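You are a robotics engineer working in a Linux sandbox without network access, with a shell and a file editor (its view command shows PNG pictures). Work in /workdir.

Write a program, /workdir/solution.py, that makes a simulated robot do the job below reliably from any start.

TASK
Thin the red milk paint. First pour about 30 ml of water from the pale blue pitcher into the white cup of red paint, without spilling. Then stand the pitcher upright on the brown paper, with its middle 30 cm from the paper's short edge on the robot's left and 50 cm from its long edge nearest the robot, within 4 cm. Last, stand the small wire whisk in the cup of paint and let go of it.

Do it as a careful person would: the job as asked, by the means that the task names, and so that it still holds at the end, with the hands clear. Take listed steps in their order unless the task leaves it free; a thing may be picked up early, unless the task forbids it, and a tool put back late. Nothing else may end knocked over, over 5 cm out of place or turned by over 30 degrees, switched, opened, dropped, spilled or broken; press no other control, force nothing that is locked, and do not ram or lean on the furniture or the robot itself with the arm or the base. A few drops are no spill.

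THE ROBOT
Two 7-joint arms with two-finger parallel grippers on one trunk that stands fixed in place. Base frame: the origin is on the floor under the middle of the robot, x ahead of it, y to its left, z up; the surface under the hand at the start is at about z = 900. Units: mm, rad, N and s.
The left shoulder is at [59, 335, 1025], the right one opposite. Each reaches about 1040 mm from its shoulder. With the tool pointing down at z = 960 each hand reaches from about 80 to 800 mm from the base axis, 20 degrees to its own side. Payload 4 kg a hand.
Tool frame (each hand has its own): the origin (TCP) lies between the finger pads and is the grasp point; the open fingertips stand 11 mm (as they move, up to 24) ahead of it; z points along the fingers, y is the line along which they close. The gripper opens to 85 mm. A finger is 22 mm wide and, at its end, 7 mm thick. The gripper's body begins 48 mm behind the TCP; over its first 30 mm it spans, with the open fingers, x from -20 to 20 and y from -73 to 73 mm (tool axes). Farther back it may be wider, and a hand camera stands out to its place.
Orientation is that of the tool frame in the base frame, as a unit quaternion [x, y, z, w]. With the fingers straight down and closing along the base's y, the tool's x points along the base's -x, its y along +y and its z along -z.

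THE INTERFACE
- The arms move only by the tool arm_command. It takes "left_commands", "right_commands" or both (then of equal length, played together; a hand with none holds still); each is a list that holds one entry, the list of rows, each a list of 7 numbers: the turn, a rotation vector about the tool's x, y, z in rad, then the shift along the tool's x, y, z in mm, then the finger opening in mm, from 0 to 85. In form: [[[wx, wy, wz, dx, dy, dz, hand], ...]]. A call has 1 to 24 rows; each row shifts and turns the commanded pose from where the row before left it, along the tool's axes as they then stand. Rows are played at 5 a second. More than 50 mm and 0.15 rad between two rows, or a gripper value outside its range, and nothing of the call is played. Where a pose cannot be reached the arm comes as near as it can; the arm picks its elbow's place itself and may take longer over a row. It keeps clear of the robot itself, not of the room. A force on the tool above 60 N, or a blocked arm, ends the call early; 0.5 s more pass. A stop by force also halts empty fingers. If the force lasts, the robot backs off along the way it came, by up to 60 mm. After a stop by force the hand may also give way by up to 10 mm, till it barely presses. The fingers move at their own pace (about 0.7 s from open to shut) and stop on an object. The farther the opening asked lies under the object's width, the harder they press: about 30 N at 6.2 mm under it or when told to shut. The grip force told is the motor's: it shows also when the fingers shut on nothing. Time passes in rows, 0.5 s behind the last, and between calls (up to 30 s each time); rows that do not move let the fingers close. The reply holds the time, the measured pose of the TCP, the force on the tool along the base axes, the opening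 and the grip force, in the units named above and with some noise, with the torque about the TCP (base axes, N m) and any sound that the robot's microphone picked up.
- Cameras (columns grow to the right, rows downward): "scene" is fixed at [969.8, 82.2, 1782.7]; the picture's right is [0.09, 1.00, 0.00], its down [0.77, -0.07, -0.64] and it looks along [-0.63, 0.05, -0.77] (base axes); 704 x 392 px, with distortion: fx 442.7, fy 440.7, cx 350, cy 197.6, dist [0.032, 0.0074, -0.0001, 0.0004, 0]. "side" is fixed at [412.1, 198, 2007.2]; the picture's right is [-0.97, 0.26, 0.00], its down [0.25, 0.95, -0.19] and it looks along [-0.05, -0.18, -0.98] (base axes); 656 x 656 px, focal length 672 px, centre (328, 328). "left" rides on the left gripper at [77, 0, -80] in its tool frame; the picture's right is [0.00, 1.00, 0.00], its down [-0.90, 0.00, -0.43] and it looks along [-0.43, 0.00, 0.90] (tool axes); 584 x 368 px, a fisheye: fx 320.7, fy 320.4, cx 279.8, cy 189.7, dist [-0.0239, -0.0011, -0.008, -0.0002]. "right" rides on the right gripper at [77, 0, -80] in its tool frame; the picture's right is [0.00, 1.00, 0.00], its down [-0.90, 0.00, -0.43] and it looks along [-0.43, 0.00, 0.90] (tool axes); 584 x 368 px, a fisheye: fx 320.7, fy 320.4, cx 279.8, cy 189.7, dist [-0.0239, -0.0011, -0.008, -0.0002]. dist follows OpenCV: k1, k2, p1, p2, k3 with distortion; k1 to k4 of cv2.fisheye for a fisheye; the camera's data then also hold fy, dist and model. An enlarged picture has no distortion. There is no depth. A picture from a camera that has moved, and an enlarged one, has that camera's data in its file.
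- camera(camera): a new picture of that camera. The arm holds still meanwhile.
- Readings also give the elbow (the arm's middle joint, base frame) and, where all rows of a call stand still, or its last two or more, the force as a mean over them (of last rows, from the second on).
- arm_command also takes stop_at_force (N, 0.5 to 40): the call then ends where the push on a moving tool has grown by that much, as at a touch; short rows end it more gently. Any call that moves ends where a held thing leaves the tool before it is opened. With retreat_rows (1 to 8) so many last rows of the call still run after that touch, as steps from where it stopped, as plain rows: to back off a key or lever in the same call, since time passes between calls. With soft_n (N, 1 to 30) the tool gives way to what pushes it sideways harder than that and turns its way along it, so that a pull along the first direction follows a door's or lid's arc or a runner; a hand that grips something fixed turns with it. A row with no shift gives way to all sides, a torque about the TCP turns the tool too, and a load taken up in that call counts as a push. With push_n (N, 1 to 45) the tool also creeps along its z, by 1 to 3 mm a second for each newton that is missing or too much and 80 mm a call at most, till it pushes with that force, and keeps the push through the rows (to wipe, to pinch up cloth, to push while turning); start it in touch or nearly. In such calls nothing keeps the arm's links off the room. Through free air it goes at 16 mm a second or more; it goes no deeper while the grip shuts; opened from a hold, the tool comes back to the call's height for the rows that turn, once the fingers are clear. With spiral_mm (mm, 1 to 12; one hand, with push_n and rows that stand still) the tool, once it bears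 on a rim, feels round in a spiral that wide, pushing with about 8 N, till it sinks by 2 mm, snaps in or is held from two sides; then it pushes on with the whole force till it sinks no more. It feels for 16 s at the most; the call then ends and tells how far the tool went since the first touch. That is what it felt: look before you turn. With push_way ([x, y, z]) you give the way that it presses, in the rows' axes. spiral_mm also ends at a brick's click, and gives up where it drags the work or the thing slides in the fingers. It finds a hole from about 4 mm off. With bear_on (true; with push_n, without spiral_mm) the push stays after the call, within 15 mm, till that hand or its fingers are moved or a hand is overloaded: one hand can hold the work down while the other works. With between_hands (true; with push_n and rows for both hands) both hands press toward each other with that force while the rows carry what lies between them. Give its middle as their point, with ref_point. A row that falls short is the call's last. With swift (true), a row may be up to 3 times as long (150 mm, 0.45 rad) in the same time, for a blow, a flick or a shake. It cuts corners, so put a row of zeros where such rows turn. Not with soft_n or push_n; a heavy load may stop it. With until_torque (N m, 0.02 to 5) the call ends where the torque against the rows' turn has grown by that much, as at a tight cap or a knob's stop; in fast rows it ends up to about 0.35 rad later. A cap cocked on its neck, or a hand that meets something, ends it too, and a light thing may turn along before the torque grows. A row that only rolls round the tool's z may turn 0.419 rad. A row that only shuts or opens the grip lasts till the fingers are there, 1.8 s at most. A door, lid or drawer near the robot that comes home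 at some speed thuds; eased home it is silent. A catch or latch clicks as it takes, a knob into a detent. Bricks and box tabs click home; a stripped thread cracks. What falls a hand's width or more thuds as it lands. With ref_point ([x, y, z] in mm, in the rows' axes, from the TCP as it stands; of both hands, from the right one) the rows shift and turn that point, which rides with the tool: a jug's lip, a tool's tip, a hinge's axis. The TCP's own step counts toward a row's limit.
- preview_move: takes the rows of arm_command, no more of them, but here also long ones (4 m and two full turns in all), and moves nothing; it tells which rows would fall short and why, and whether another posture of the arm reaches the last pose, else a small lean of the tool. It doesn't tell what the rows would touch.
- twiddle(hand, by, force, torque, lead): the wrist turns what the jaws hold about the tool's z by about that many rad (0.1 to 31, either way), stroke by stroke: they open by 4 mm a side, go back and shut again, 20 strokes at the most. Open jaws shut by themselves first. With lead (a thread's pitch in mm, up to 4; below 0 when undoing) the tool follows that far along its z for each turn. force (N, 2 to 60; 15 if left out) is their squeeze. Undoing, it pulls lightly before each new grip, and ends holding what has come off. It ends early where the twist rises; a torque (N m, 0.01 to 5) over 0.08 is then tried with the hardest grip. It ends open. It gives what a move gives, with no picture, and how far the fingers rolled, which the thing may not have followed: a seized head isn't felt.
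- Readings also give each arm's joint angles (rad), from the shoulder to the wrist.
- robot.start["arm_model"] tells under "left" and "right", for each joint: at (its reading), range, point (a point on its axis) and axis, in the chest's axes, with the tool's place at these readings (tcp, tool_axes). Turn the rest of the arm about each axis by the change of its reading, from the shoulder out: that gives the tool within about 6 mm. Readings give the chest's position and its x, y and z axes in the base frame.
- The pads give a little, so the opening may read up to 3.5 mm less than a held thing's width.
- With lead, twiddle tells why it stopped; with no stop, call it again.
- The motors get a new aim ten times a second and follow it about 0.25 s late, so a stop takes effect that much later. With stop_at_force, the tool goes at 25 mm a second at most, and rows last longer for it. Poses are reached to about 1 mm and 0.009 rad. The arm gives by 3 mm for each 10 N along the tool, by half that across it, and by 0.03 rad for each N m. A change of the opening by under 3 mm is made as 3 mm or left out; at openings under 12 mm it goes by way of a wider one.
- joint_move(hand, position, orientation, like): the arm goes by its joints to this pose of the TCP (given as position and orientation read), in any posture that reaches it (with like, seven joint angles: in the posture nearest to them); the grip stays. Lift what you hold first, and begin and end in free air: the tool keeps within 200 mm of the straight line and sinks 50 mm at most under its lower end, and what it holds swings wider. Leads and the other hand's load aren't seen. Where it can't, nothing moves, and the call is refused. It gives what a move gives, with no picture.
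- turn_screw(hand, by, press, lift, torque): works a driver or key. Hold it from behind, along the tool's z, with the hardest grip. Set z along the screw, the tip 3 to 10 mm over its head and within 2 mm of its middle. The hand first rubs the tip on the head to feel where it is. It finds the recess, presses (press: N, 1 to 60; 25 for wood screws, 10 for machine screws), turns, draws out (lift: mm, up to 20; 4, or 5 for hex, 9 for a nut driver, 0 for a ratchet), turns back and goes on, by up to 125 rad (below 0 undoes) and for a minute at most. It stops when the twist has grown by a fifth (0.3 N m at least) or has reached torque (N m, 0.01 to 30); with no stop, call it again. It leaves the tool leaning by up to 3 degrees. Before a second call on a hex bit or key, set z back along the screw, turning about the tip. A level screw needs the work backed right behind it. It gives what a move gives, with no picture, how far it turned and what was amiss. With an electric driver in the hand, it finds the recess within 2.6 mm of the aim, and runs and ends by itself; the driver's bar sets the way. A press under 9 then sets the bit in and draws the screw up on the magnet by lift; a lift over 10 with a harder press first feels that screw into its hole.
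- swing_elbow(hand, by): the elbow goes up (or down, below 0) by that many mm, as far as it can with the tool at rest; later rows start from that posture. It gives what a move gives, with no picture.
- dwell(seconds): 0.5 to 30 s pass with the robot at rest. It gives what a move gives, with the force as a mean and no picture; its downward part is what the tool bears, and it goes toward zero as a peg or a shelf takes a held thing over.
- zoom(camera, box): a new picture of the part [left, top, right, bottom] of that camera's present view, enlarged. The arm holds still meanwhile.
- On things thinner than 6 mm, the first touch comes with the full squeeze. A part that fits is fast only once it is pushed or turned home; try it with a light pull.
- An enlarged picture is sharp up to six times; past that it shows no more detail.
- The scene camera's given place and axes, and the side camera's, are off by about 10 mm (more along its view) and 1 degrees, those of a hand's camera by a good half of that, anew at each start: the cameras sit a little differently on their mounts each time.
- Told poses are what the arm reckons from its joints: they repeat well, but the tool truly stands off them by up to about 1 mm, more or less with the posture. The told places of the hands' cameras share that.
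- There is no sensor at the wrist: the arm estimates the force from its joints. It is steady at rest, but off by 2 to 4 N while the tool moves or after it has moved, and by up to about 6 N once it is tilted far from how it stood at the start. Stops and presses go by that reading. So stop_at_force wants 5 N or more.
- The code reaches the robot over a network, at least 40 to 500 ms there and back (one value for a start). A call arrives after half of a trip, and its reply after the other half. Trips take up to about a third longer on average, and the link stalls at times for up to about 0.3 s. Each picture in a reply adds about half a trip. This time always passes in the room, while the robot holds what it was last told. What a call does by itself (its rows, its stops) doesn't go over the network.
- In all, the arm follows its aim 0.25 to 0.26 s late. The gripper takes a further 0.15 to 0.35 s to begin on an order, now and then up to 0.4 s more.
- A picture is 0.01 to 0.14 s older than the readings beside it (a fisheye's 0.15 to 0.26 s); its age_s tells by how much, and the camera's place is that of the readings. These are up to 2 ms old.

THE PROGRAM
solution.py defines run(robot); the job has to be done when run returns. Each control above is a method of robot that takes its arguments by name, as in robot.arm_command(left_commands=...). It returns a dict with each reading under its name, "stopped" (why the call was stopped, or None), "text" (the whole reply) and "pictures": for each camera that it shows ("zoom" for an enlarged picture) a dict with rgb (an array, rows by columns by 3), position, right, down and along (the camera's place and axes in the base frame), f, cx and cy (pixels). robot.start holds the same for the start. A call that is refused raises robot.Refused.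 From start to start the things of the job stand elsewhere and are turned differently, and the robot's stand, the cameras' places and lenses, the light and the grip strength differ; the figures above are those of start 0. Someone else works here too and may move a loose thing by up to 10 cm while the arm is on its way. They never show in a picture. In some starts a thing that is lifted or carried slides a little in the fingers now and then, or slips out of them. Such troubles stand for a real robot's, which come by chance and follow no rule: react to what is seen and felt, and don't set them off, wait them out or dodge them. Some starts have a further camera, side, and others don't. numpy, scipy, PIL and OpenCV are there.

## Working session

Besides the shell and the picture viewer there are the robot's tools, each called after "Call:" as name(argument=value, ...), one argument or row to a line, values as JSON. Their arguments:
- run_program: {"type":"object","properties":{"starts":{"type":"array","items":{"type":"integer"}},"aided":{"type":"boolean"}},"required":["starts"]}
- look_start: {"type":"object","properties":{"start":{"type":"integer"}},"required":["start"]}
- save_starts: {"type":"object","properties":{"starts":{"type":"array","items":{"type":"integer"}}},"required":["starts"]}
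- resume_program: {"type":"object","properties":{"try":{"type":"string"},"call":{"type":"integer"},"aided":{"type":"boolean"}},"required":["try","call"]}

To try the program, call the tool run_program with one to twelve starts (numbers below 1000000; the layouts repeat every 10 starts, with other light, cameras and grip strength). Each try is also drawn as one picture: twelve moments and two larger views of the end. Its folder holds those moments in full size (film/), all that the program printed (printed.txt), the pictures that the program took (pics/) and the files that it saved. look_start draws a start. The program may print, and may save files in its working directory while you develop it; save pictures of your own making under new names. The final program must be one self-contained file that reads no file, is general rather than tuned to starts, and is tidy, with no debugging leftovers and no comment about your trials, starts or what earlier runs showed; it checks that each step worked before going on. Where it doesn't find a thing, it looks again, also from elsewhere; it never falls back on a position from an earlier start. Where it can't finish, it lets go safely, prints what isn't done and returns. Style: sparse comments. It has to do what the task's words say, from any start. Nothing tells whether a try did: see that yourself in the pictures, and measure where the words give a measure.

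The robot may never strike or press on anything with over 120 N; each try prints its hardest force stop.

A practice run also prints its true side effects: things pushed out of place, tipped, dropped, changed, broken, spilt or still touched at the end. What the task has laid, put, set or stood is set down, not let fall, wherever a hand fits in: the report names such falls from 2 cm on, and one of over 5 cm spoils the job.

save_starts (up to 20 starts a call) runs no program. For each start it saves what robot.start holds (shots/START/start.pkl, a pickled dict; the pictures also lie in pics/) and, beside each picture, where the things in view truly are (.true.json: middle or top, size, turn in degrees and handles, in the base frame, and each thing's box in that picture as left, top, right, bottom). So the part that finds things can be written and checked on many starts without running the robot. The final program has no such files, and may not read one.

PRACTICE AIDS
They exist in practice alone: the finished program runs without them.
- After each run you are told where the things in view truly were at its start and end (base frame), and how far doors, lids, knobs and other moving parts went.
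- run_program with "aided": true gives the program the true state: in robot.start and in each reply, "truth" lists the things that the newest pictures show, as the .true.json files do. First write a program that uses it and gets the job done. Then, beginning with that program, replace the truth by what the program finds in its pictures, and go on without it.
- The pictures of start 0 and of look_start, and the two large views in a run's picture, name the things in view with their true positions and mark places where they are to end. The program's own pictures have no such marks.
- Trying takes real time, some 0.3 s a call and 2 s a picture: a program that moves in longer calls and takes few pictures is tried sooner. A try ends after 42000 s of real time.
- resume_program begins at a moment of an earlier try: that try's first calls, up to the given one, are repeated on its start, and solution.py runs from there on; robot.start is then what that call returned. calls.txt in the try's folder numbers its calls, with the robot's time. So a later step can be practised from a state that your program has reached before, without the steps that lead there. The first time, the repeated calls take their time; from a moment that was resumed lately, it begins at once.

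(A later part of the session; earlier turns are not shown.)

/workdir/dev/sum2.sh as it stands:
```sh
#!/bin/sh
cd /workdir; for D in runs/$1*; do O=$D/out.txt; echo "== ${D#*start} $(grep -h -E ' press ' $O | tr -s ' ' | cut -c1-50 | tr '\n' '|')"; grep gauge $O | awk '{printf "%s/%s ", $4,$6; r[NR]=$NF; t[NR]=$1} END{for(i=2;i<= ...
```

Call:
run_program(
  starts=[150,151,152,153,154,155,156,157,158,159],
)

```text
start 150: the program ran to its end; ended at 235 s after 133 calls; force stops 0; side effects: pitcher tipped; spilled 348 ml or g; spilled 66 ml, which were soaked up; something was spilt; picture: runs/040_start150/film.png
truly, at the start (base frame, mm): pale blue pitcher middle [627.0, 249.0, 978.0], turned 99.0 degrees; paint cup middle [358.0, -216.0, 938.0], turned -148.0 degrees; papered table top top [540.0, -350.0, 900.0], turned -90.0 degrees; mini whisk middle [316.0, -49.0, 912.0], turned -6.0 degrees; white mixing cup middle [280.0, 545.0, 938.0], turned -90.0 degrees; kitchen scale tare button middle [238.0, 679.0, 919.0], slid to -0.0 (shut 0.0, open 2.0); bottle cap middle [326.0, 273.0, 1030.0], turned -28.0 degrees; two-inch paint brush middle [405.0, 7.0, 907.0], turned 4.0 degrees; powder spoon middle [475.0, 650.0, 909.0], turned -87.0 degrees; kitchen scale middle [320.0, 740.0, 909.0], turned -86.0 degrees; yellow mixing cup middle [580.0, 550.0, 938.0], turned -90.0 degrees; bonding agent bottle middle [326.0, 273.0, 967.0], turned -28.0 degrees; kraft paper sheet middle [534.0, -366.0, 900.0], its own corners [[172.0, 361.0, 900.0], [165.0, -1089.0, 900.0], [887.0, -1094.0, 900.0], [888.0, 385.0, 900.0]], 100% lying open; powder tub middle [590.0, 760.0, 943.0], turned -55.0 degrees; mixer switch middle [424.0, 872.0,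 933.0], slid to 0.0 (shut 0.0, open 12.0); used measuring scoop middle [356.0, 181.0, 918.0], turned -90.0 degrees
truly, at the end (base frame, mm): pale blue pitcher middle [511.0, -214.0, 953.0], turned 166.0 degrees; paint cup middle [359.0, -216.0, 938.0], turned -149.0 degrees; papered table top top [540.0, -350.0, 900.0], turned -90.0 degrees; mini whisk middle [317.0, -49.0, 912.0], turned -6.0 degrees; bottle cap middle [326.0, 272.0, 1030.0], turned -28.0 degrees; bonding agent bottle middle [326.0, 272.0, 967.0], turned -28.0 degrees; white mixing cup middle [280.0, 545.0, 938.0], turned -90.0 degrees; half-painted board middle [504.0, -475.0, 910.0], turned -21.0 degrees; used measuring scoop middle [356.0, 181.0, 918.0], turned -90.0 degrees; kraft paper sheet middle [534.0, -366.0, 900.0], its own corners [[172.0, 361.0, 900.0], [165.0, -1089.0, 900.0], [887.0, -1094.0, 900.0], [888.0, 385.0, 900.0]], 100% lying open; kitchen scale tare button middle [238.0, 679.0, 919.0], slid to -0.0 (shut 0.0, open 2.0); powder spoon middle [475.0, 650.0, 909.0], turned -87.0 degrees; yellow mixing cup middle [580.0, 550.0, 938.0], turned -90.0 degrees
truly, parts that move: kitchen scale tare button slides from 0 (shut) to 2 (open) mm: -0 at the start, -0 to -0 on the way, -0 at the end; mixer switch slides from 0 (shut) to 12 (open) mm: 0 at the start, 0 to 0 on the way, 0 at the end

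start 151: the program ran to its end; ended at 216 s after 129 calls; force stops 0; side effects: none; picture: runs/040_start151/film.png
truly, at the start (base frame, mm): pale blue pitcher middle [510.0, 370.0, 978.0], turned 89.0 degrees; paint cup middle [502.0, -71.0, 938.0], turned -75.0 degrees; papered table top top [540.0, -300.0, 900.0], turned -90.0 degrees; mini whisk middle [316.0, 1.0, 912.0], turned -6.0 degrees; white mixing cup middle [280.0, 595.0, 938.0], turned -90.0 degrees; kitchen scale tare button middle [238.0, 729.0, 919.0], slid to -0.0 (shut 0.0, open 2.0); two-inch paint brush middle [405.0, 57.0, 907.0], turned 4.0 degrees; bottle cap middle [326.0, 323.0, 1030.0], turned -28.0 degrees; kitchen scale middle [320.0, 790.0, 909.0], turned -86.0 degrees; powder spoon middle [475.0, 700.0, 909.0], turned -87.0 degrees; bonding agent bottle middle [326.0, 323.0, 967.0], turned -28.0 degrees; yellow mixing cup middle [580.0, 600.0, 938.0], turned -90.0 degrees; kraft paper sheet middle [534.0, -316.0, 900.0], its own corners [[172.0, 411.0, 900.0], [165.0, -1039.0, 900.0], [887.0, -1044.0, 900.0], [888.0, 435.0, 900.0]], 100% lying open; used measuring scoop middle [356.0, 231.0, 918.0], turned -90.0 degrees; mixer switch middle [424.0, 922.0, 933.0], slid to 0.0 (shut 0.0, open 12.0); cordless paint mixer middle [423.0, 922.0, 915.0], turned -90.0 degrees
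truly, at the end (base frame, mm): pale blue pitcher middle [660.0, 126.0, 978.0], turned -162.0 degrees; paint cup middle [502.0, -71.0, 938.0], turned -75.0 degrees; papered table top top [540.0, -300.0, 900.0], turned -90.0 degrees; mini whisk middle [521.0, -55.0, 960.0], turned -134.0 degrees; bottle cap middle [325.0, 322.0, 1030.0], turned -28.0 degrees; bonding agent bottle middle [325.0, 322.0, 967.0], turned -28.0 degrees; white mixing cup middle [280.0, 595.0, 938.0], turned -90.0 degrees; used measuring scoop middle [356.0, 231.0, 918.0], turned -90.0 degrees; half-painted board middle [504.0, -425.0, 910.0], turned -21.0 degrees; kraft paper sheet middle [534.0, -316.0, 900.0], its own corners [[171.0, 410.0, 900.0], [166.0, -1040.0, 900.0], [888.0, -1044.0, 900.0], [887.0, 436.0, 900.0]], 100% lying open; wax lump middle [339.0, -698.0, 906.0], turned -90.0 degrees
truly, parts that move: kitchen scale tare button slides from 0 (shut) to 2 (open) mm: -0 at the start, -0 to -0 on the way, -0 at the end; mixer switch slides from 0 (shut) to 12 (open) mm: 0 at the start, 0 to 0 on the way, 0 at the end

start 152: the program ran to its end; ended at 232 s after 136 calls; force stops 0; side effects: none; picture: runs/040_start152/film.png
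truly, at the start (base frame, mm): pale blue pitcher middle [535.0, 141.0, 978.0], turned -105.0 degrees; paint cup middle [521.0, -184.0, 938.0], turned 108.0 degrees; papered table top top [540.0, -400.0, 900.0], turned -90.0 degrees; mini whisk middle [316.0, -99.0, 912.0], turned -6.0 degrees; bottle cap middle [326.0, 223.0, 1030.0], turned -28.0 degrees; bonding agent bottle middle [326.0, 223.0, 967.0], turned -28.0 degrees; used measuring scoop middle [356.0, 131.0, 918.0], turned -90.0 degrees; two-inch paint brush middle [405.0, -43.0, 907.0], turned 4.0 degrees; kraft paper sheet middle [534.0, -416.0, 900.0], its own corners [[172.0, 311.0, 900.0], [165.0, -1139.0, 900.0], [887.0, -1144.0, 900.0], [888.0, 335.0, 900.0]], 100% lying open; half-painted board middle [504.0, -524.0, 910.0], turned -21.0 degrees
truly, at the end (base frame, mm): pale blue pitcher middle [660.0, 25.0, 978.0], turned -166.0 degrees; paint cup middle [521.0, -184.0, 938.0], turned 108.0 degrees; papered table top top [540.0, -400.0, 900.0], turned -90.0 degrees; mini whisk middle [546.0, -183.0, 960.0], turned -178.0 degrees; bottle cap middle [326.0, 223.0, 1030.0], turned -28.0 degrees; white mixing cup middle [280.0, 495.0, 938.0], turned -90.0 degrees; bonding agent bottle middle [326.0, 223.0, 967.0], turned -28.0 degrees; half-painted board middle [504.0, -524.0, 910.0], turned -21.0 degrees; powder spoon middle [475.0, 600.0, 909.0], turned -87.0 degrees; kraft paper sheet middle [534.0, -416.0, 900.0], its own corners [[172.0, 311.0, 900.0], [165.0, -1139.0, 900.0], [887.0, -1144.0, 900.0], [888.0, 335.0, 900.0]], 100% lying open; yellow mixing cup middle [580.0, 500.0, 938.0], turned -90.0 degrees; used measuring scoop middle [356.0, 131.0, 918.0], turned -90.0 degrees
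truly, parts that move: kitchen scale tare button slides from 0 (shut) to 2 (open) mm: -0 at the start, -0 to -0 on the way, -0 at the end

start 153: the program ran to its end; ended at 316 s after 169 calls; force stops 0; side effects: none; picture: runs/040_start153/film.png
truly, at the start (base frame, mm): pale blue pitcher middle [673.0, 237.0, 978.0], turned -136.0 degrees; paint cup middle [195.0, -198.0, 938.0], turned 92.0 degrees; papered table top top [540.0, -400.0, 900.0], turned -90.0 degrees; mini whisk middle [316.0, -99.0, 912.0], turned -6.0 degrees; white mixing cup middle [280.0, 495.0, 938.0], turned -90.0 degrees; kitchen scale tare button middle [238.0, 629.0, 919.0], slid to -0.0 (shut 0.0, open 2.0); powder spoon middle [475.0, 600.0, 909.0], turned -87.0 degrees; kitchen scale middle [320.0, 690.0, 909.0], turned -86.0 degrees; two-inch paint brush middle [405.0, -43.0, 907.0], turned 4.0 degrees; bottle cap middle [326.0, 223.0, 1030.0], turned -28.0 degrees; yellow mixing cup middle [580.0, 500.0, 938.0], turned -90.0 degrees; mixer switch middle [424.0, 822.0, 933.0], slid to 0.0 (shut 0.0, open 12.0); bonding agent bottle middle [326.0, 223.0, 967.0], turned -28.0 degrees; powder tub middle [590.0, 710.0, 943.0], turned -55.0 degrees; cordless paint mixer middle [423.0, 822.0, 915.0], turned -90.0 degrees; kraft paper sheet middle [534.0, -416.0, 900.0], its own corners [[172.0, 311.0, 900.0], [165.0, -1139.0, 900.0], [887.0, -1144.0, 900.0], [888.0, 335.0, 900.0]], 100% lying open
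truly, at the end (base frame, mm): pale blue pitcher middle [649.0, 19.0, 978.0], turned 44.0 degrees; paint cup middle [195.0, -198.0, 938.0], turned 92.0 degrees; papered table top top [540.0, -400.0, 900.0], turned -90.0 degrees; mini whisk middle [172.0, -203.0, 959.0], turned 14.0 degrees; bottle cap middle [326.0, 223.0, 1030.0], turned -28.0 degrees; white mixing cup middle [280.0, 495.0, 938.0], turned -90.0 degrees; bonding agent bottle middle [326.0, 223.0, 967.0], turned -28.0 degrees; kitchen scale tare button middle [238.0, 629.0, 919.0], slid to -0.0 (shut 0.0, open 2.0); half-painted board middle [504.0, -524.0, 910.0], turned -21.0 degrees; powder spoon middle [475.0, 600.0, 909.0], turned -87.0 degrees; kraft paper sheet middle [534.0, -416.0, 900.0], its own corners [[172.0, 311.0, 900.0], [165.0, -1139.0, 900.0], [887.0, -1144.0, 900.0], [888.0, 335.0, 900.0]], 100% lying open; yellow mixing cup middle [580.0, 500.0, 938.0], turned -90.0 degrees; kitchen scale middle [320.0, 690.0, 909.0], turned -86.0 degrees; used measuring scoop middle [356.0, 131.0, 918.0], turned -90.0 degrees
truly, parts that move: kitchen scale tare button slides from 0 (shut) to 2 (open) mm: -0 at the start, -0 to -0 on the way, -0 at the end; mixer switch slides from 0 (shut) to 12 (open) mm: 0 at the start, 0 to 0 on the way, 0 at the end

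start 154: the program ran to its end; ended at 237 s after 137 calls; force stops 0; side effects: none; picture: runs/040_start154/film.png
truly, at the start (base frame, mm): pale blue pitcher middle [568.0, 288.0, 978.0], turned 160.0 degrees; paint cup middle [498.0, -144.0, 938.0], turned 154.0 degrees; papered table top top [540.0, -300.0, 900.0], turned -90.0 degrees; mini whisk middle [316.0, 1.0, 912.0], turned -6.0 degrees; white mixing cup middle [280.0, 595.0, 938.0], turned -90.0 degrees; bottle cap middle [326.0, 323.0, 1030.0], turned -28.0 degrees; kitchen scale tare button middle [238.0, 729.0, 919.0], slid to -0.0 (shut 0.0, open 2.0); two-inch paint brush middle [405.0, 57.0, 907.0], turned 4.0 degrees; powder spoon middle [475.0, 700.0, 909.0], turned -87.0 degrees; kitchen scale middle [320.0, 790.0, 909.0], turned -86.0 degrees; bonding agent bottle middle [326.0, 323.0, 967.0], turned -28.0 degrees; yellow mixing cup middle [580.0, 600.0, 938.0], turned -90.0 degrees; kraft paper sheet middle [534.0, -316.0, 900.0], its own corners [[172.0, 411.0, 900.0], [165.0, -1039.0, 900.0], [887.0, -1044.0, 900.0], [888.0, 435.0, 900.0]], 100% lying open; used measuring scoop middle [356.0, 231.0, 918.0], turned -90.0 degrees; mixer switch middle [424.0, 922.0, 933.0], slid to 0.0 (shut 0.0, open 12.0); powder tub middle [590.0, 810.0, 943.0], turned -55.0 degrees
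truly, at the end (base frame, mm): pale blue pitcher middle [659.0, 117.0, 978.0], turned 148.0 degrees; paint cup middle [498.0, -144.0, 938.0], turned 154.0 degrees; papered table top top [540.0, -300.0, 900.0], turned -90.0 degrees; mini whisk middle [522.0, -139.0, 960.0], turned -163.0 degrees; bottle cap middle [325.0, 322.0, 1030.0], turned -28.0 degrees; bonding agent bottle middle [325.0, 322.0, 967.0], turned -28.0 degrees; white mixing cup middle [280.0, 595.0, 938.0], turned -90.0 degrees; used measuring scoop middle [355.0, 230.0, 918.0], turned -90.0 degrees; half-painted board middle [504.0, -424.0, 910.0], turned -21.0 degrees; kraft paper sheet middle [534.0, -316.0, 900.0], its own corners [[171.0, 409.0, 900.0], [165.0, -1039.0, 900.0], [887.0, -1044.0, 900.0], [887.0, 436.0, 900.0]], 100% lying open; wax lump middle [339.0, -697.0, 906.0], turned -90.0 degrees
truly, parts that move: kitchen scale tare button slides from 0 (shut) to 2 (open) mm: -0 at the start, -0 to -0 on the way, -0 at the end; mixer switch slides from 0 (shut) to 12 (open) mm: 0 at the start, 0 to 0 on the way, 0 at the end

start 155: the program ran to its end; ended at 365 s after 151 calls; force stops 0; side effects: none; picture: runs/040_start155/film.png
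truly, at the start (base frame, mm): pale blue pitcher middle [552.0, 197.0, 978.0], turned 75.0 degrees; paint cup middle [357.0, -229.0, 938.0], turned -89.0 degrees; papered table top top [540.0, -350.0, 900.0], turned -90.0 degrees; mini whisk middle [316.0, -49.0, 912.0], turned -6.0 degrees; bottle cap middle [326.0, 273.0, 1030.0], turned -28.0 degrees; used measuring scoop middle [356.0, 181.0, 918.0], turned -90.0 degrees; bonding agent bottle middle [326.0, 273.0, 967.0], turned -28.0 degrees; two-inch paint brush middle [405.0, 7.0, 907.0], turned 4.0 degrees; kraft paper sheet middle [534.0, -366.0, 900.0], its own corners [[172.0, 361.0, 900.0], [165.0, -1089.0, 900.0], [887.0, -1094.0, 900.0], [888.0, 385.0, 900.0]], 100% lying open
truly, at the end (base frame, mm): pale blue pitcher middle [661.0, 71.0, 978.0], turned -177.0 degrees; paint cup middle [357.0, -228.0, 938.0], turned -89.0 degrees; papered table top top [540.0, -350.0, 900.0], turned -90.0 degrees; mini whisk middle [378.0, -216.0, 960.0], turned -149.0 degrees; bottle cap middle [326.0, 273.0, 1030.0], turned -28.0 degrees; bonding agent bottle middle [326.0, 273.0, 967.0], turned -28.0 degrees; white mixing cup middle [280.0, 545.0, 938.0], turned -90.0 degrees; half-painted board middle [504.0, -474.0, 910.0], turned -21.0 degrees; used measuring scoop middle [356.0, 181.0, 918.0], turned -90.0 degrees; kraft paper sheet middle [534.0, -366.0, 900.0], its own corners [[172.0, 361.0, 900.0], [165.0, -1089.0, 900.0], [887.0, -1094.0, 900.0], [888.0, 385.0, 900.0]], 100% lying open; kitchen scale tare button middle [238.0, 679.0, 919.0], slid to -0.0 (shut 0.0, open 2.0); powder spoon middle [475.0, 650.0, 909.0], turned -87.0 degrees; yellow mixing cup middle [580.0, 550.0, 938.0], turned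 -90.0 degrees
truly, parts that move: kitchen scale tare button slides from 0 (shut) to 2 (open) mm: -0 at the start, -0 to -0 on the way, -0 at the end

start 156: the program ran to its end; ended at 315 s after 165 calls; force stops 0; side effects: spilled 5 ml, which were soaked up; picture: runs/040_start156/film.png
truly, at the start (base frame, mm): pale blue pitcher middle [621.0, 328.0, 978.0], turned 39.0 degrees; paint cup middle [225.0, -186.0, 938.0], turned -66.0 degrees; papered table top top [540.0, -350.0, 900.0], turned -90.0 degrees; mini whisk middle [316.0, -49.0, 912.0], turned -6.0 degrees; white mixing cup middle [280.0, 545.0, 938.0], turned -90.0 degrees; kitchen scale tare button middle [238.0, 679.0, 919.0], slid to -0.0 (shut 0.0, open 2.0); kitchen scale middle [320.0, 740.0, 909.0], turned -86.0 degrees; powder spoon middle [475.0, 650.0, 909.0], turned -87.0 degrees; bottle cap middle [326.0, 273.0, 1030.0], turned -28.0 degrees; two-inch paint brush middle [405.0, 7.0, 907.0], turned 4.0 degrees; yellow mixing cup middle [580.0, 550.0, 938.0], turned -90.0 degrees; bonding agent bottle middle [326.0, 273.0, 967.0], turned -28.0 degrees; kraft paper sheet middle [534.0, -366.0, 900.0], its own corners [[172.0, 361.0, 900.0], [165.0, -1089.0, 900.0], [887.0, -1094.0, 900.0], [888.0, 385.0, 900.0]], 100% lying open; mixer switch middle [424.0, 872.0, 933.0], slid to 0.0 (shut 0.0, open 12.0); powder tub middle [590.0, 760.0, 943.0], turned -55.0 degrees; cordless paint mixer middle [423.0, 872.0, 915.0], turned -90.0 degrees
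truly, at the end (base frame, mm): pale blue pitcher middle [645.0, 76.0, 978.0], turned 25.0 degrees; paint cup middle [226.0, -185.0, 938.0], turned -65.0 degrees; papered table top top [540.0, -350.0, 900.0], turned -90.0 degrees; mini whisk middle [203.0, -190.0, 959.0], turned 12.0 degrees; bottle cap middle [326.0, 273.0, 1030.0], turned -28.0 degrees; bonding agent bottle middle [326.0, 273.0, 967.0], turned -28.0 degrees; white mixing cup middle [280.0, 545.0, 938.0], turned -90.0 degrees; half-painted board middle [504.0, -475.0, 910.0], turned -21.0 degrees; used measuring scoop middle [356.0, 181.0, 918.0], turned -90.0 degrees; kraft paper sheet middle [534.0, -366.0, 900.0], its own corners [[172.0, 360.0, 900.0], [165.0, -1089.0, 900.0], [887.0, -1094.0, 900.0], [888.0, 385.0, 900.0]], 100% lying open; kitchen scale tare button middle [238.0, 679.0, 919.0], slid to -0.0 (shut 0.0, open 2.0); powder spoon middle [475.0, 650.0, 909.0], turned -87.0 degrees; yellow mixing cup middle [580.0, 550.0, 938.0], turned -90.0 degrees
truly, parts that move: kitchen scale tare button slides from 0 (shut) to 2 (open) mm: -0 at the start, -0 to -0 on the way, -0 at the end; mixer switch slides from 0 (shut) to 12 (open) mm: 0 at the start, 0 to 0 on the way, 0 at the end

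start 157: the program ran to its end; ended at 311 s after 162 calls; force stops 0; side effects: none; picture: runs/040_start157/film.png
truly, at the start (base frame, mm): pale blue pitcher middle [745.0, 215.0, 978.0], turned -170.0 degrees; paint cup middle [247.0, -120.0, 938.0], turned 138.0 degrees; papered table top top [590.0, -300.0, 900.0], turned -90.0 degrees; mini whisk middle [366.0, 1.0, 912.0], turned -6.0 degrees; white mixing cup middle [330.0, 595.0, 938.0], turned -90.0 degrees; kitchen scale tare button middle [288.0, 729.0, 919.0], slid to -0.0 (shut 0.0, open 2.0); bottle cap middle [376.0, 323.0, 1030.0], turned -28.0 degrees; kitchen scale middle [370.0, 790.0, 909.0], turned -86.0 degrees; bonding agent bottle middle [376.0, 323.0, 967.0], turned -28.0 degrees; powder spoon middle [525.0, 700.0, 909.0], turned -87.0 degrees; two-inch paint brush middle [455.0, 57.0, 907.0], turned 4.0 degrees; kraft paper sheet middle [584.0, -316.0, 900.0], its own corners [[222.0, 411.0, 900.0], [215.0, -1039.0, 900.0], [937.0, -1044.0, 900.0], [938.0, 435.0, 900.0]], 100% lying open; yellow mixing cup middle [630.0, 600.0, 938.0], turned -90.0 degrees; half-painted board middle [554.0, -425.0, 910.0], turned -21.0 degrees; used measuring scoop middle [406.0, 231.0, 918.0], turned -90.0 degrees
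truly, at the end (base frame, mm): pale blue pitcher middle [697.0, 122.0, 978.0], turned 154.0 degrees; paint cup middle [247.0, -120.0, 938.0], turned 138.0 degrees; papered table top top [590.0, -300.0, 900.0], turned -90.0 degrees; mini whisk middle [223.0, -125.0, 960.0], turned 15.0 degrees; bottle cap middle [376.0, 323.0, 1030.0], turned -28.0 degrees; bonding agent bottle middle [376.0, 323.0, 967.0], turned -28.0 degrees; white mixing cup middle [330.0, 595.0, 938.0], turned -90.0 degrees; used measuring scoop middle [406.0, 231.0, 918.0], turned -90.0 degrees; half-painted board middle [554.0, -425.0, 910.0], turned -21.0 degrees; wax lump middle [389.0, -697.0, 906.0], turned -90.0 degrees; kitchen scale tare button middle [288.0, 729.0, 919.0], slid to -0.0 (shut 0.0, open 2.0)
truly, parts that move: kitchen scale tare button slides from 0 (shut) to 2 (open) mm: -0 at the start, -0 to -0 on the way, -0 at the end

start 158: the program ran to its end; ended at 302 s after 153 calls; force stops 0; side effects: none; picture: runs/040_start158/film.png
truly, at the start (base frame, mm): pale blue pitcher middle [647.0, 269.0, 978.0], turned -70.0 degrees; paint cup middle [291.0, -153.0, 938.0], turned 99.0 degrees; papered table top top [540.0, -300.0, 900.0], turned -90.0 degrees; mini whisk middle [316.0, 1.0, 912.0], turned -6.0 degrees; white mixing cup middle [280.0, 595.0, 938.0], turned -90.0 degrees; bottle cap middle [326.0, 323.0, 1030.0], turned -28.0 degrees; kitchen scale tare button middle [238.0, 729.0, 919.0], slid to -0.0 (shut 0.0, open 2.0); powder spoon middle [475.0, 700.0, 909.0], turned -87.0 degrees; bonding agent bottle middle [326.0, 323.0, 967.0], turned -28.0 degrees; two-inch paint brush middle [405.0, 57.0, 907.0], turned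 4.0 degrees; kitchen scale middle [320.0, 790.0, 909.0], turned -86.0 degrees; yellow mixing cup middle [580.0, 600.0, 938.0], turned -90.0 degrees; kraft paper sheet middle [534.0, -316.0, 900.0], its own corners [[172.0, 411.0, 900.0], [165.0, -1039.0, 900.0], [887.0, -1044.0, 900.0], [888.0, 435.0, 900.0]], 100% lying open; used measuring scoop middle [356.0, 231.0, 918.0], turned -90.0 degrees
truly, at the end (base frame, mm): pale blue pitcher middle [651.0, 115.0, 978.0], turned 38.0 degrees; paint cup middle [291.0, -152.0, 938.0], turned 99.0 degrees; papered table top top [540.0, -300.0, 900.0], turned -90.0 degrees; mini whisk middle [269.0, -142.0, 960.0], turned -16.0 degrees; bottle cap middle [325.0, 322.0, 1030.0], turned -28.0 degrees; bonding agent bottle middle [326.0, 322.0, 967.0], turned -28.0 degrees; white mixing cup middle [280.0, 595.0, 938.0], turned -90.0 degrees; used measuring scoop middle [356.0, 231.0, 918.0], turned -90.0 degrees; half-painted board middle [504.0, -425.0, 910.0], turned -21.0 degrees; kraft paper sheet middle [534.0, -316.0, 900.0], its own corners [[172.0, 410.0, 900.0], [165.0, -1039.0, 900.0], [887.0, -1044.0, 900.0], [888.0, 435.0, 900.0]], 100% lying open; wax lump middle [339.0, -697.0, 906.0], turned -90.0 degrees
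truly, parts that move: kitchen scale tare button slides from 0 (shut) to 2 (open) mm: -0 at the start, -0 to -0 on the way, -0 at the end

start 159: the program ran to its end; ended at 262 s after 135 calls; force stops 0; side effects: none; picture: runs/040_start159/film.png
truly, at the start (base frame, mm): pale blue pitcher middle [562.0, 248.0, 978.0], turned -61.0 degrees; paint cup middle [524.0, -175.0, 938.0], turned -102.0 degrees; papered table top top [540.0, -400.0, 900.0], turned -90.0 degrees; mini whisk middle [316.0, -99.0, 912.0], turned -6.0 degrees; white mixing cup middle [280.0, 495.0, 938.0], turned -90.0 degrees; kitchen scale tare button middle [238.0, 629.0, 919.0], slid to -0.0 (shut 0.0, open 2.0); kitchen scale middle [320.0, 690.0, 909.0], turned -86.0 degrees; powder spoon middle [475.0, 600.0, 909.0], turned -87.0 degrees; two-inch paint brush middle [405.0, -43.0, 907.0], turned 4.0 degrees; yellow mixing cup middle [580.0, 500.0, 938.0], turned -90.0 degrees; bottle cap middle [326.0, 223.0, 1030.0], turned -28.0 degrees; mixer switch middle [424.0, 822.0, 933.0], slid to 0.0 (shut 0.0, open 12.0); cordless paint mixer middle [423.0, 822.0, 915.0], turned -90.0 degrees; powder tub middle [590.0, 710.0, 943.0], turned -55.0 degrees; bonding agent bottle middle [326.0, 223.0, 967.0], turned -28.0 degrees; used measuring scoop middle [356.0, 131.0, 918.0], turned -90.0 degrees
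truly, at the end (base frame, mm): pale blue pitcher middle [655.0, 29.0, 978.0], turned -121.0 degrees; paint cup middle [524.0, -174.0, 938.0], turned -102.0 degrees; papered table top top [540.0, -400.0, 900.0], turned -90.0 degrees; mini whisk middle [549.0, -173.0, 960.0], turned -180.0 degrees; bottle cap middle [325.0, 222.0, 1030.0], turned -28.0 degrees; white mixing cup middle [280.0, 495.0, 938.0], turned -90.0 degrees; bonding agent bottle middle [325.0, 222.0, 967.0], turned -28.0 degrees; kitchen scale tare button middle [238.0, 629.0, 919.0], slid to -0.0 (shut 0.0, open 2.0); half-painted board middle [505.0, -525.0, 910.0], turned -21.0 degrees; powder spoon middle [475.0, 600.0, 909.0], turned -87.0 degrees; kraft paper sheet middle [534.0, -416.0, 900.0], its own corners [[171.0, 310.0, 900.0], [167.0, -1140.0, 900.0], [889.0, -1144.0, 900.0], [887.0, 336.0, 900.0]], 100% lying open; yellow mixing cup middle [580.0, 500.0, 938.0], turned -90.0 degrees; kitchen scale middle [320.0, 690.0, 909.0], turned -86.0 degrees; used measuring scoop middle [356.0, 131.0, 918.0], turned -90.0 degrees
truly, parts that move: kitchen scale tare button slides from 0 (shut) to 2 (open) mm: -0 at the start, -0 to -0 on the way, -0 at the end; mixer switch slides from 0 (shut) to 12 (open) mm: 0 at the start, 0 to 0 on the way, 0 at the end
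```

```bash
cd /workdir; sh dev/sum2.sh 040 120 2>/dev/null; echo; cut -c1-200 runs/040_start150/out.txt | tail -70
```

```text
== 150  82.0 press -90 16 [-0.7 -5.5 18.7] -1.1|
2/-13.1 67.0/10.3~ 66.9/16.3~ 57.0/24.1 57.0/24.1 57.0/24.1 65.4/24.1 66.8/20.6 66.8/24.8 57.4/31.6 57.4/31.6 57.4/31.6 
150.4 SETTLE 24.1 expected 29.8|159.6 SETTLE 31.6 expected 30.0|Stopped: did not find the pitcher. Not done: stand the pitch|221.2 REFUSED joint_move it found no way there; nothing move|234.9 end real 50.3 min|
== 151  77.1 press -70 8 [ 2. 0.1 23.1] 3.4|
60.0/0.4 61.2/0.7 62.4/0.7 63.0/-9.2~ 64.4/3.5~ 65.1/-2.5~ 65.5/7.5~ 65.5/24.5~ 65.5/22.7 55.8/35.1 55.8/35.1 55.8/35.1 
140.2 SETTLE 35.1 expected 31.9|163.4 FINAL ml 34.4 reckoned 35.1|207.9 whisk share 0.85  |215.8 end real 28.7 min|
== 152  87.0 press -120 8 [-1.7 -1. 21. ] 0.6|
4 62.3/-0.4 63.3/-0.4 64.5/-0.7 65.5/-5.0 66.7/-2.8 67.6/2.8 68.0/6.7 68.4/17.0 68.4/20.6 58.7/29.5 58.7/29.5 58.7/29.5 
153.1 SETTLE 29.5 expected 29.6|179.3 FINAL ml 29.8 reckoned 29.5|218.2 whisk share 0.70  |232.1 end real 26.3 min|
== 153 154.2 press -50 16 [-0.9 0. 19.2] -0.4|
 58.0/1.1 59.1/0.0 60.2/0.7 61.1/0.4 61.9/-12.4 63.1/-9.2~ 64.1/-8.9 64.5/9.2~ 64.5/16.7~ 55.0/31.2 55.0/30.9 55.0/30.9 
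the pitcher slid in the fingers.|242.0 SETTLE 30.9 expected 29.9|267.4 FINAL ml 29.8 reckoned 30.9|307.0 whisk share 0.71  |315.7 end real 35.7 min|
== 154  82.7 press -110 8 [ 1.5 -0.9 21.1] 0.9|
0.4 63.5/0.0 64.2/0.0 65.5/-5.7 66.7/-5.3 67.6/5.0 68.3/8.5 68.3/14.9 68.3/18.5 68.3/22.4 58.5/33.0 58.5/33.0 58.5/33.0 
149.1 SETTLE 33.0 expected 29.6|174.2 FINAL ml 32.7 reckoned 33.0|221.6 whisk share 0.62  |237.0 end real 26.0 min|
== 155 102.2 press -90 8 [ 0.7 -2. 19.8] -0.2|
 61.2/-1.4 62.0/-1.1 63.2/-1.4 64.3/-1.4 65.4/-6.0 66.2/-1.4 67.2/5.3 67.8/14.6 68.3/24.8 58.4/35.5 58.4/35.1 58.4/35.1 
the pitcher slid in the fingers.|248.5 SETTLE 35.1 expected 36.6|282.3 FINAL ml 35.1 reckoned 35.1|335.0 whisk share 0.64  |365.2 end real 37.3 min|
== 156 151.2 press -50 16 [ 2.6 -0.9 18.5] -1.1|
.8/5.3~ 66.6/6.4~ 66.6/14.2~ 57.1/17.4 57.1/17.4 57.1/17.8 66.0/13.5 67.0/17.0 67.6/22.0 57.4/28.0~ 57.4/28.0 57.4/28.0 
222.4 SETTLE 17.4 expected 29.6|233.9 SETTLE 28.0 expected 29.8|263.7 FINAL ml 25.6 reckoned 28.0|305.6 whisk share 0.87  |314.5 end real 37.8 min|
== 157 144.9 press -40 8 [-4.3 -2. 18.8] -1.3|
0.7 64.6/0.4 65.4/0.0 66.6/-4.3 67.3/-3.9 68.7/3.9 68.7/8.5 69.1/14.9 69.1/19.2 69.1/22.4 59.5/29.5 59.5/29.1 59.5/29.5 
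213.6 SETTLE 29.5 expected 29.8|242.6 FINAL ml 29.8 reckoned 29.5|289.4 whisk share 0.64  |310.7 end real 33.7 min|
== 158 156.2 press -80 8 [ 1.8 -0.4 15.9] -2.9|
/-0.4 61.2/0.0 62.5/-0.4 63.1/0.0 64.1/0.0 65.3/0.4 66.3/0.0 67.3/-1.4 68.7/5.0 69.8/18.1 59.6/31.2 59.6/31.2 59.6/31.2 
226.9 SETTLE 31.2 expected 29.9|255.3 FINAL ml 30.9 reckoned 31.2|294.1 whisk share 0.81  |302.1 end real 32.2 min|
== 159  91.1 press -120 8 [ 0.6 -1.7 18.4] -0.3|
.4 60.0/0.4 61.2/0.4 62.1/0.4 63.0/-0.7 64.2/-3.5 65.4/-2.1 66.2/1.8 67.4/10.6~ 67.4/14.2 57.6/24.8 57.6/24.5 57.6/24.8 
167.3 SETTLE 24.8 expected 29.5|196.2 FINAL ml 24.5 reckoned 24.8|243.1 whisk share 0.66  |261.8 end real 29.9 min|

 41.9 holds 99 [-90] [0.09]
 67.9 travel right {'index': 55.0, 'bearing': -90, 'ease': 1.0, 'cost': 1.09}
 69.2 confirm cup  
 71.0 confirm cup  
 74.6 Fz 0.6 z 990.1 arm_command right_commands
 75.5 Fz 1.5 z 988.8 arm_command right_commands
 76.4 Fz 5.2 z 988.6 arm_command right_commands
 77.2 Fz 7.7 z 987.7 arm_command right_commands
 78.9 Fz 12.7 z 987.1 arm_command right_commands
 79.7 Fz 16.2 z 986.7 arm_command right_commands
 82.0 Fz 19.8 z 986.3 arm_command bear_on
 82.0 press -90 16 [-0.7 -5.5 18.7] -1.1
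101.1 travel left {'index': 5.0, 'yaw': -177, 'ease': 0.57, 'cost': 0.34}
104.3 confirm pitcher  share 0.88
105.7 confirm pitcher  share 0.85
112.5 Fz 20.7 z 988.3 arm_command left_commands
114.1 Fz 19.7 z 987.0 arm_command left_commands
114.1 grip  sh [83 79 78 78 78 68] turn [ 0.5 -1.8 -0.9] mm 4.1 open 58.8 z 21
116.0 way pitcher {'yaw': -177, 'swing': 1.47, 'ease': 0.78, 'cost': 0.13} open 58.8
119.2 grip  sh [78 80 78 81 77 70] turn [ 1.9 -0.1 -0.8] mm 3.1 open 58.8 z 65
123.8 grip  sh [84 79 79 79 79 80] turn [-0.2 -2.2 -1.1] mm 3.9 open 58.8 z 73
127.4 grip  sh [81 82 82 87 76 79] turn [-0.3 -0.9  0.1] mm 3.3 open 58.8 z 74
129.4 base 42.0
132.8 gauge tilt 57.1 ml -2.1 Fz 19 58.0 None None real 373
132.8 stream brink 66.0 out 0.0 churn 0 beat 1.0
134.0 gauge tilt 58.0 ml -2.1 Fz 20 58.0 None None real 408
134.0 stream brink 66.1 out 0.0 churn 0 beat 1.2
135.8 gauge tilt 59.2 ml -2.1 Fz 20 58.0 None None real 467
135.8 stream brink 66.4 out 0.0 churn 0 beat 1.8
136.9 gauge tilt 60.0 ml -2.1 Fz 20 58.0 None None real 503
136.9 stream brink 66.3 out 0.0 churn 0 beat 1.1
137.9 gauge tilt 61.3 ml -2.1 Fz 20 58.0 None None real 538
137.9 stream brink 66.4 out 0.0 churn 0 beat 1.0
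138.9 gauge tilt 62.5 ml -2.5 Fz 20 58.0 None None real 574
138.9 stream brink 66.2 out 0.0 churn 0 beat 1.0
140.0 gauge tilt 63.3 ml -1.8 Fz 20 58.0 None None real 611
140.0 stream brink 67.1 out 0.0 churn 0 beat 1.1
141.2 gauge tilt 64.4 ml -12.1~ Fz 20 58.0 None None real 701
141.2 stream brink 64.4 out 0.0 churn 1 beat 1.2
142.2 gauge tilt 65.7 ml -14.2 Fz 20 58.0 None None real 790
142.2 stream brink 64.5 out 3.0 churn 1 beat 1.0
143.3 gauge tilt 66.2 ml -13.1 Fz 20 58.0 None None real 888
143.3 stream brink 64.6 out 8.7 churn 1 beat 1.1
144.5 gauge tilt 67.0 ml 10.3~ Fz 20 58.0 None None real 995
144.5 stream brink 64.5 out 18.6 churn 1 beat 1.2
145.6 gauge tilt 66.9 ml 16.3~ Fz 20 58.0 None None real 1105
145.6 stream brink 64.5 out 26.3 churn 1 beat 1.1
150.4 gauge tilt 57.0 ml 24.1 Fz 20 58.0 None None real 1310
150.4 gauge tilt 57.0 ml 24.1 Fz 20 58.0 None None real 1312
150.4 gauge tilt 57.0 ml 24.1 Fz 20 58.0 None None real 1314
150.4 SETTLE 24.1 expected 29.8
152.9 gauge tilt 65.4 ml 24.1 Fz 20 58.0 None None real 1377
152.9 stream brink 64.8 out 24.1 churn 0 beat 1.0
153.9 gauge tilt 66.8 ml 20.6 Fz 20 58.0 None None real 1421
153.9 stream brink 64.8 out 25.8 churn 0 beat 1.0
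155.0 gauge tilt 66.8 ml 24.8 Fz 20 58.0 None None real 1467
155.0 stream brink 64.8 out 28.8 churn 0 beat 1.1
159.6 gauge tilt 57.4 ml 31.6 Fz 20 58.0 None None real 1588
159.6 gauge tilt 57.4 ml 31.6 Fz 20 58.0 None None real 1590
159.6 gauge tilt 57.4 ml 31.6 Fz 20 58.0 None None real 1592
159.6 SETTLE 31.6 expected 30.0
162.6 way pitcher {'swing': -0.63, 'ease': 0.67, 'cost': 0.19} open 58.0
165.7 grip  sh [88 87 88 87 84 72] turn [ 0.8 -1.5  5.5] mm 13.0 open 58.0 z 73
168.2 STOP arm_command stopped in row 5 (left hand): the held thing left the tool; the commanded pose i
180.1 searching pitcher share 0.72
190.3 Fz 19.6 z 986.3 joint_move like
Stopped: did not find the pitcher. Not done: stand the pitcher on its place; stand the whisk in the cup.
221.2 freed real 2810
221.2 REFUSED joint_move it found no way there; nothing moved
234.9 end real 50.3 min
```

View /workdir/runs/040_start150/film.png

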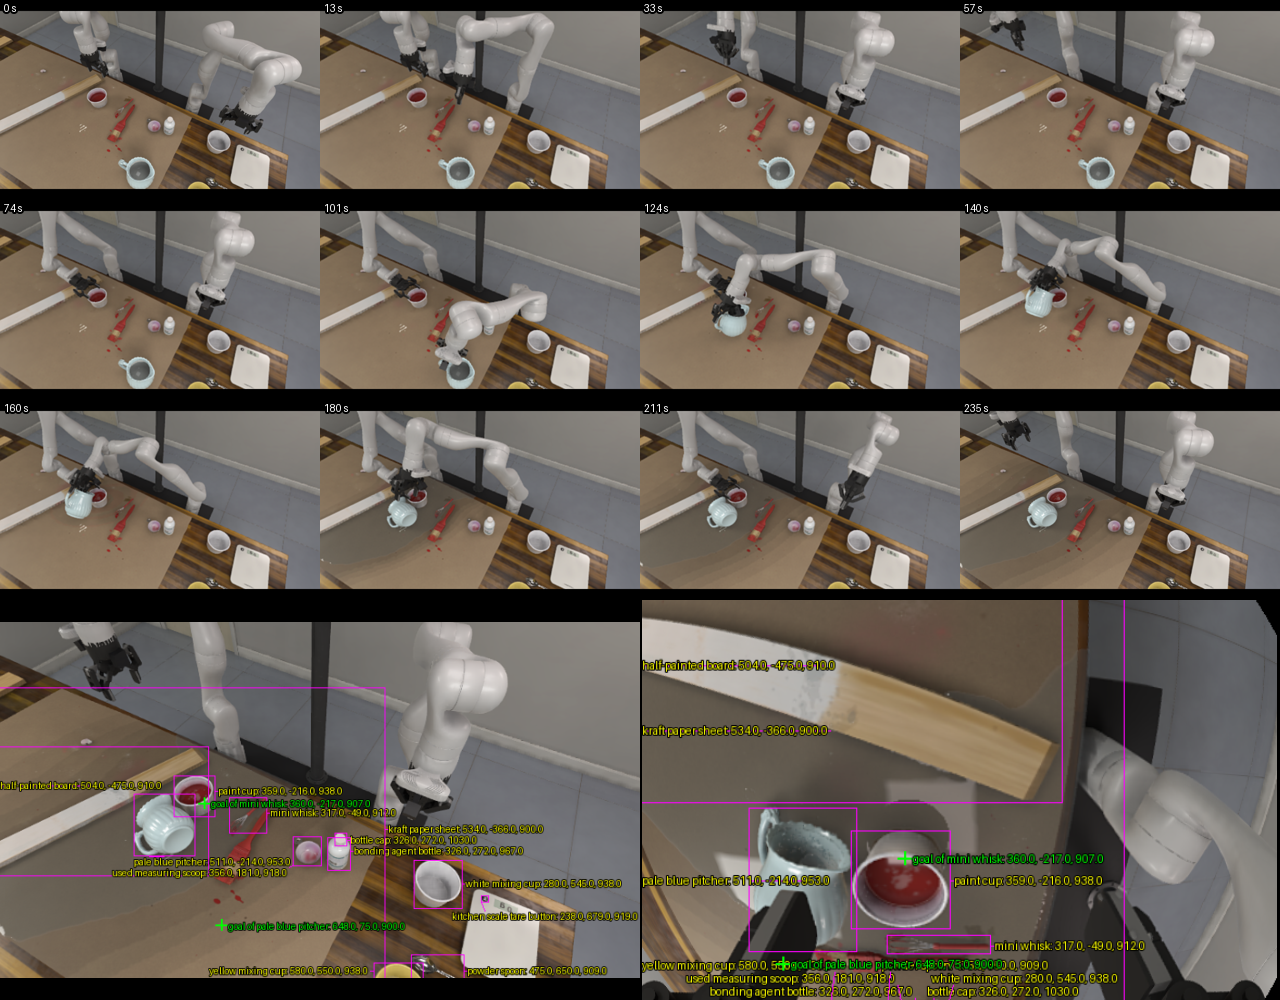

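```bash
cd /workdir && awk '$0 ~ /./' runs/040_start150/calls.txt | sed -n '96,116p' | cut -c1-420; cat dev/joblib.py
```

```text
96 156.4 s arm_command
97 159.6 s dwell
98 159.7 s zoom
99 159.9 s zoom
100 160.1 s zoom
101 162.6 s arm_command
102 165.7 s arm_command
103 165.9 s camera
104 168.2 s arm_command
105 169.8 s dwell
106 172.6 s arm_command
107 175.4 s arm_command
108 180.1 s dwell
109 182.1 s arm_command
110 190.3 s joint_move
111 190.4 s camera
112 192.3 s joint_move
113 192.5 s camera
114 194.2 s joint_move
115 194.4 s camera
116 196.0 s arm_command
exec(open('/workdir/dev/off.py').read()); exec(compile(open('/workdir/src/e_job.py').read(),'e_job','exec'))
sys.path.insert(0,'/workdir/dev'); from mock import Mock
np.set_printoptions(linewidth=200,suppress=True,precision=2)
D=lambda a:np.round(np.degrees(wrap(np.array(a)))).astype(int)
R=pickle.load(open('/workdir/dev/rooms2.pkl','rb'))
def state(n,e):
    j=Job(Mock(n%10)); _,j.stand,H=R[100+n%10]; j.fixed=Room(H); j.at=dict(e['at']); j.held=e['held']; j.grip=e['grip']
    for h in HANDS:
        j.body.now[h+'_joint angles']=e['q'][h]; j.body.now[h+'_position']=place_of(e['tools'][h]); j.body.now[h+'_orientation']=quaternion(axes_of(e['tools'][h])); j.body.now[h+'_opening']=e['opening'][h]
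    if e['bearing'] is not None: j.hold=Ways(bearing=e['bearing'])
    return j
def terms(arm,q,room,opening,fingers=True):
    balls = arm.balls(q, opening); keep = np.ones(len(BALL_RADII), bool); keep[:3], keep[FINGERS] = False, fingers
    return np.array([(arm.slack(q) - 0.08) / 0.25, (np.abs(q[:, 3]) - 0.2) / 0.4, (arm.own_gap(balls) - 25) / 50,(room.gap(balls[:, keep], BALL_RADII[keep]) - 8) / 30]).T
def deaths(arm,w,room):
    import collections
    st=(np.abs(np.diff(w.postures,axis=1)).sum(2)>0).sum(1); q=w.postures[:,-1]; T=terms(arm,q,room,60); c=collections.Counter()
    for k in range(len(st)):
        if w.ease[k]>0: c['ok']+=1; continue
        why='unreached' if T[k].min()>0 else ['slack%d'%np.minimum(q[k]-arm.low,arm.high-q[k]).argmin(),'stretch','own','room'][T[k].argmin()]
        c[(int(st[k])//3*3,why)]+=1
    return sorted(c.items(),key=str)
```

```bash
cd /workdir && grep -h -E "grip |again|STOP|set down|way pitcher" runs/040_start15[35]/out.txt | cut -c1-140; grep -l "left the tool" runs/*/out.txt
```

```text
 92.9 grip  sh [79 78 81 78 80 82] turn [ 0.1  0.5 -1. ] mm 1.6 open 58.8 z 22
 94.8 way pitcher {'swing': -3.56, 'ease': 0.56, 'cost': 0.09} open 58.8
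100.7 grip  sh [75 77 77 77 79 81] turn [ 0.3  0.5 -1.1] mm 0.6 open 58.8 z 19
107.0 grip  sh [75 78 79 74 78 80] turn [ 0.5  0.2 -1. ] mm 1.3 open 58.8 z 18
111.8 grip  sh [76 74 77 76 78 81] turn [-0.1  0.4 -0.9] mm 0.8 open 58.8 z 18
116.6 STOP arm_command stopped in row 8 (left hand): the force on the tool changed by as much as was as
119.3 set down dz -0.6
177.9 grip  sh [86 86 84 87 84 87] turn [-1.  -0.2  1.3] mm 15.2 open 59.7 z 3
182.6 STOP arm_command stopped in row 9 (left hand): the force on the tool changed by as much as was as
185.2 set down dz 2.6
Trying again: the pitcher slid in the fingers.
209.3 grip  sh [77 78 78 76 78 80] turn [ 1.   0.1 -0.1] mm 2.0 open 59.7 z 21
211.1 way pitcher {'yaw': -4, 'swing': -0.42, 'ease': 0.74, 'cost': 0.14} open 59.7
214.9 grip  sh [80 76 75 77 76 80] turn [ 1.6  0.3 -0.5] mm 2.1 open 59.7 z 62
219.2 grip  sh [67 65 60 70 60 69] turn [ 1.6  0.3 -0.5] mm 2.1 open 59.1 z 90
223.4 grip  sh [43 42 37 42 38 43] turn [ 1.6  0.3 -0.5] mm 2.1 open 59.1 z 76
244.7 way pitcher {'swing': 0.84, 'ease': 0.57, 'cost': 0.22} open 59.1
248.4 grip  sh [74 77 74 79 74 75] turn [ 1.6 -3.6  0.7] mm 5.1 open 59.1 z 97
252.7 grip  sh [78 79 77 79 77 82] turn [ 1.6 -0.2 -1. ] mm 1.5 open 59.1 z 64
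256.7 grip  sh [79 78 76 78 74 82] turn [ 0.5 -1.1 -0.4] mm 0.5 open 59.1 z 18
260.6 STOP arm_command stopped in row 8 (left hand): the force on the tool changed by as much as was as
263.4 set down dz 1.3
287.5 STOP arm_command stopped in row 1 (left hand): the held thing left the tool; the commanded pose i
136.7 grip  sh [81 80 81 81 74 70] turn [ 0.8 -0.3  0. ] mm 4.1 open 58.9 z 17
139.2 way pitcher {'yaw': -177, 'swing': 1.88, 'ease': 0.61, 'cost': 0.17} open 58.9
143.2 grip  sh [84 83 83 83 82 72] turn [ 1.  -0.3  0.2] mm 9.4 open 58.9 z 58
148.6 grip  sh [86 85 85 86 85 73] turn [ 0.4 -0.6  0.4] mm 11.6 open 58.9 z 57
156.4 STOP arm_command stopped in row 7 (left hand): the force on the tool changed by as much as was as
160.1 set down dz 4.2
Trying again: the pitcher slid in the fingers.
195.1 grip  sh [80 80 80 81 79 81] turn [ 0.2 -0.9 -1. ] mm 2.0 open 59.7 z 22
197.9 way pitcher {'yaw': -177, 'swing': 0.42, 'ease': 0.83, 'cost': 0.01} open 59.7
200.4 grip  sh [79 81 79 81 79 81] turn [ 0.2 -1.1 -1.2] mm 3.5 open 59.7 z 19
205.3 grip  sh [80 81 80 83 79 82] turn [-0.4 -1.3 -1.2] mm 3.1 open 59.7 z 59
210.1 grip  sh [82 82 83 82 81 82] turn [ 0.1 -0.9 -0.9] mm 2.6 open 59.7 z 77
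253.8 way pitcher {'swing': 0.0, 'ease': 1.0, 'cost': 0.04} open 59.2
257.1 grip  sh [82 80 81 81 81 80] turn [-4.7 -1.1  1.3] mm 1.5 open 59.2 z 47
262.3 grip  sh [81 81 82 80 81 81] turn [-4.4 -1.1  1. ] mm 0.7 open 59.2 z 32
266.1 grip  sh [80 81 80 80 79 82] turn [-4.1 -0.5  1.2] mm 1.7 open 59.2 z 35
272.3 STOP arm_command stopped in row 6 (left hand): the force on the tool changed by as much as was as
276.8 set down dz 2.2
303.1 STOP arm_command stopped in row 10 (left hand): the force on the tool changed by as much as was a
runs/026_start54/out.txt
runs/028_start0/out.txt
runs/029_start108/out.txt
runs/030_start114/out.txt
runs/032_start102/out.txt
runs/032_start92/out.txt
runs/033_start102/out.txt
runs/033_start12/out.txt
runs/033_start42/out.txt
runs/034_start124/out.txt
runs/035_start130/out.txt
runs/035_start136/out.txt
runs/036_start201/out.txt
runs/038_start148/out.txt
runs/040_start150/out.txt
runs/040_start153/out.txt
```

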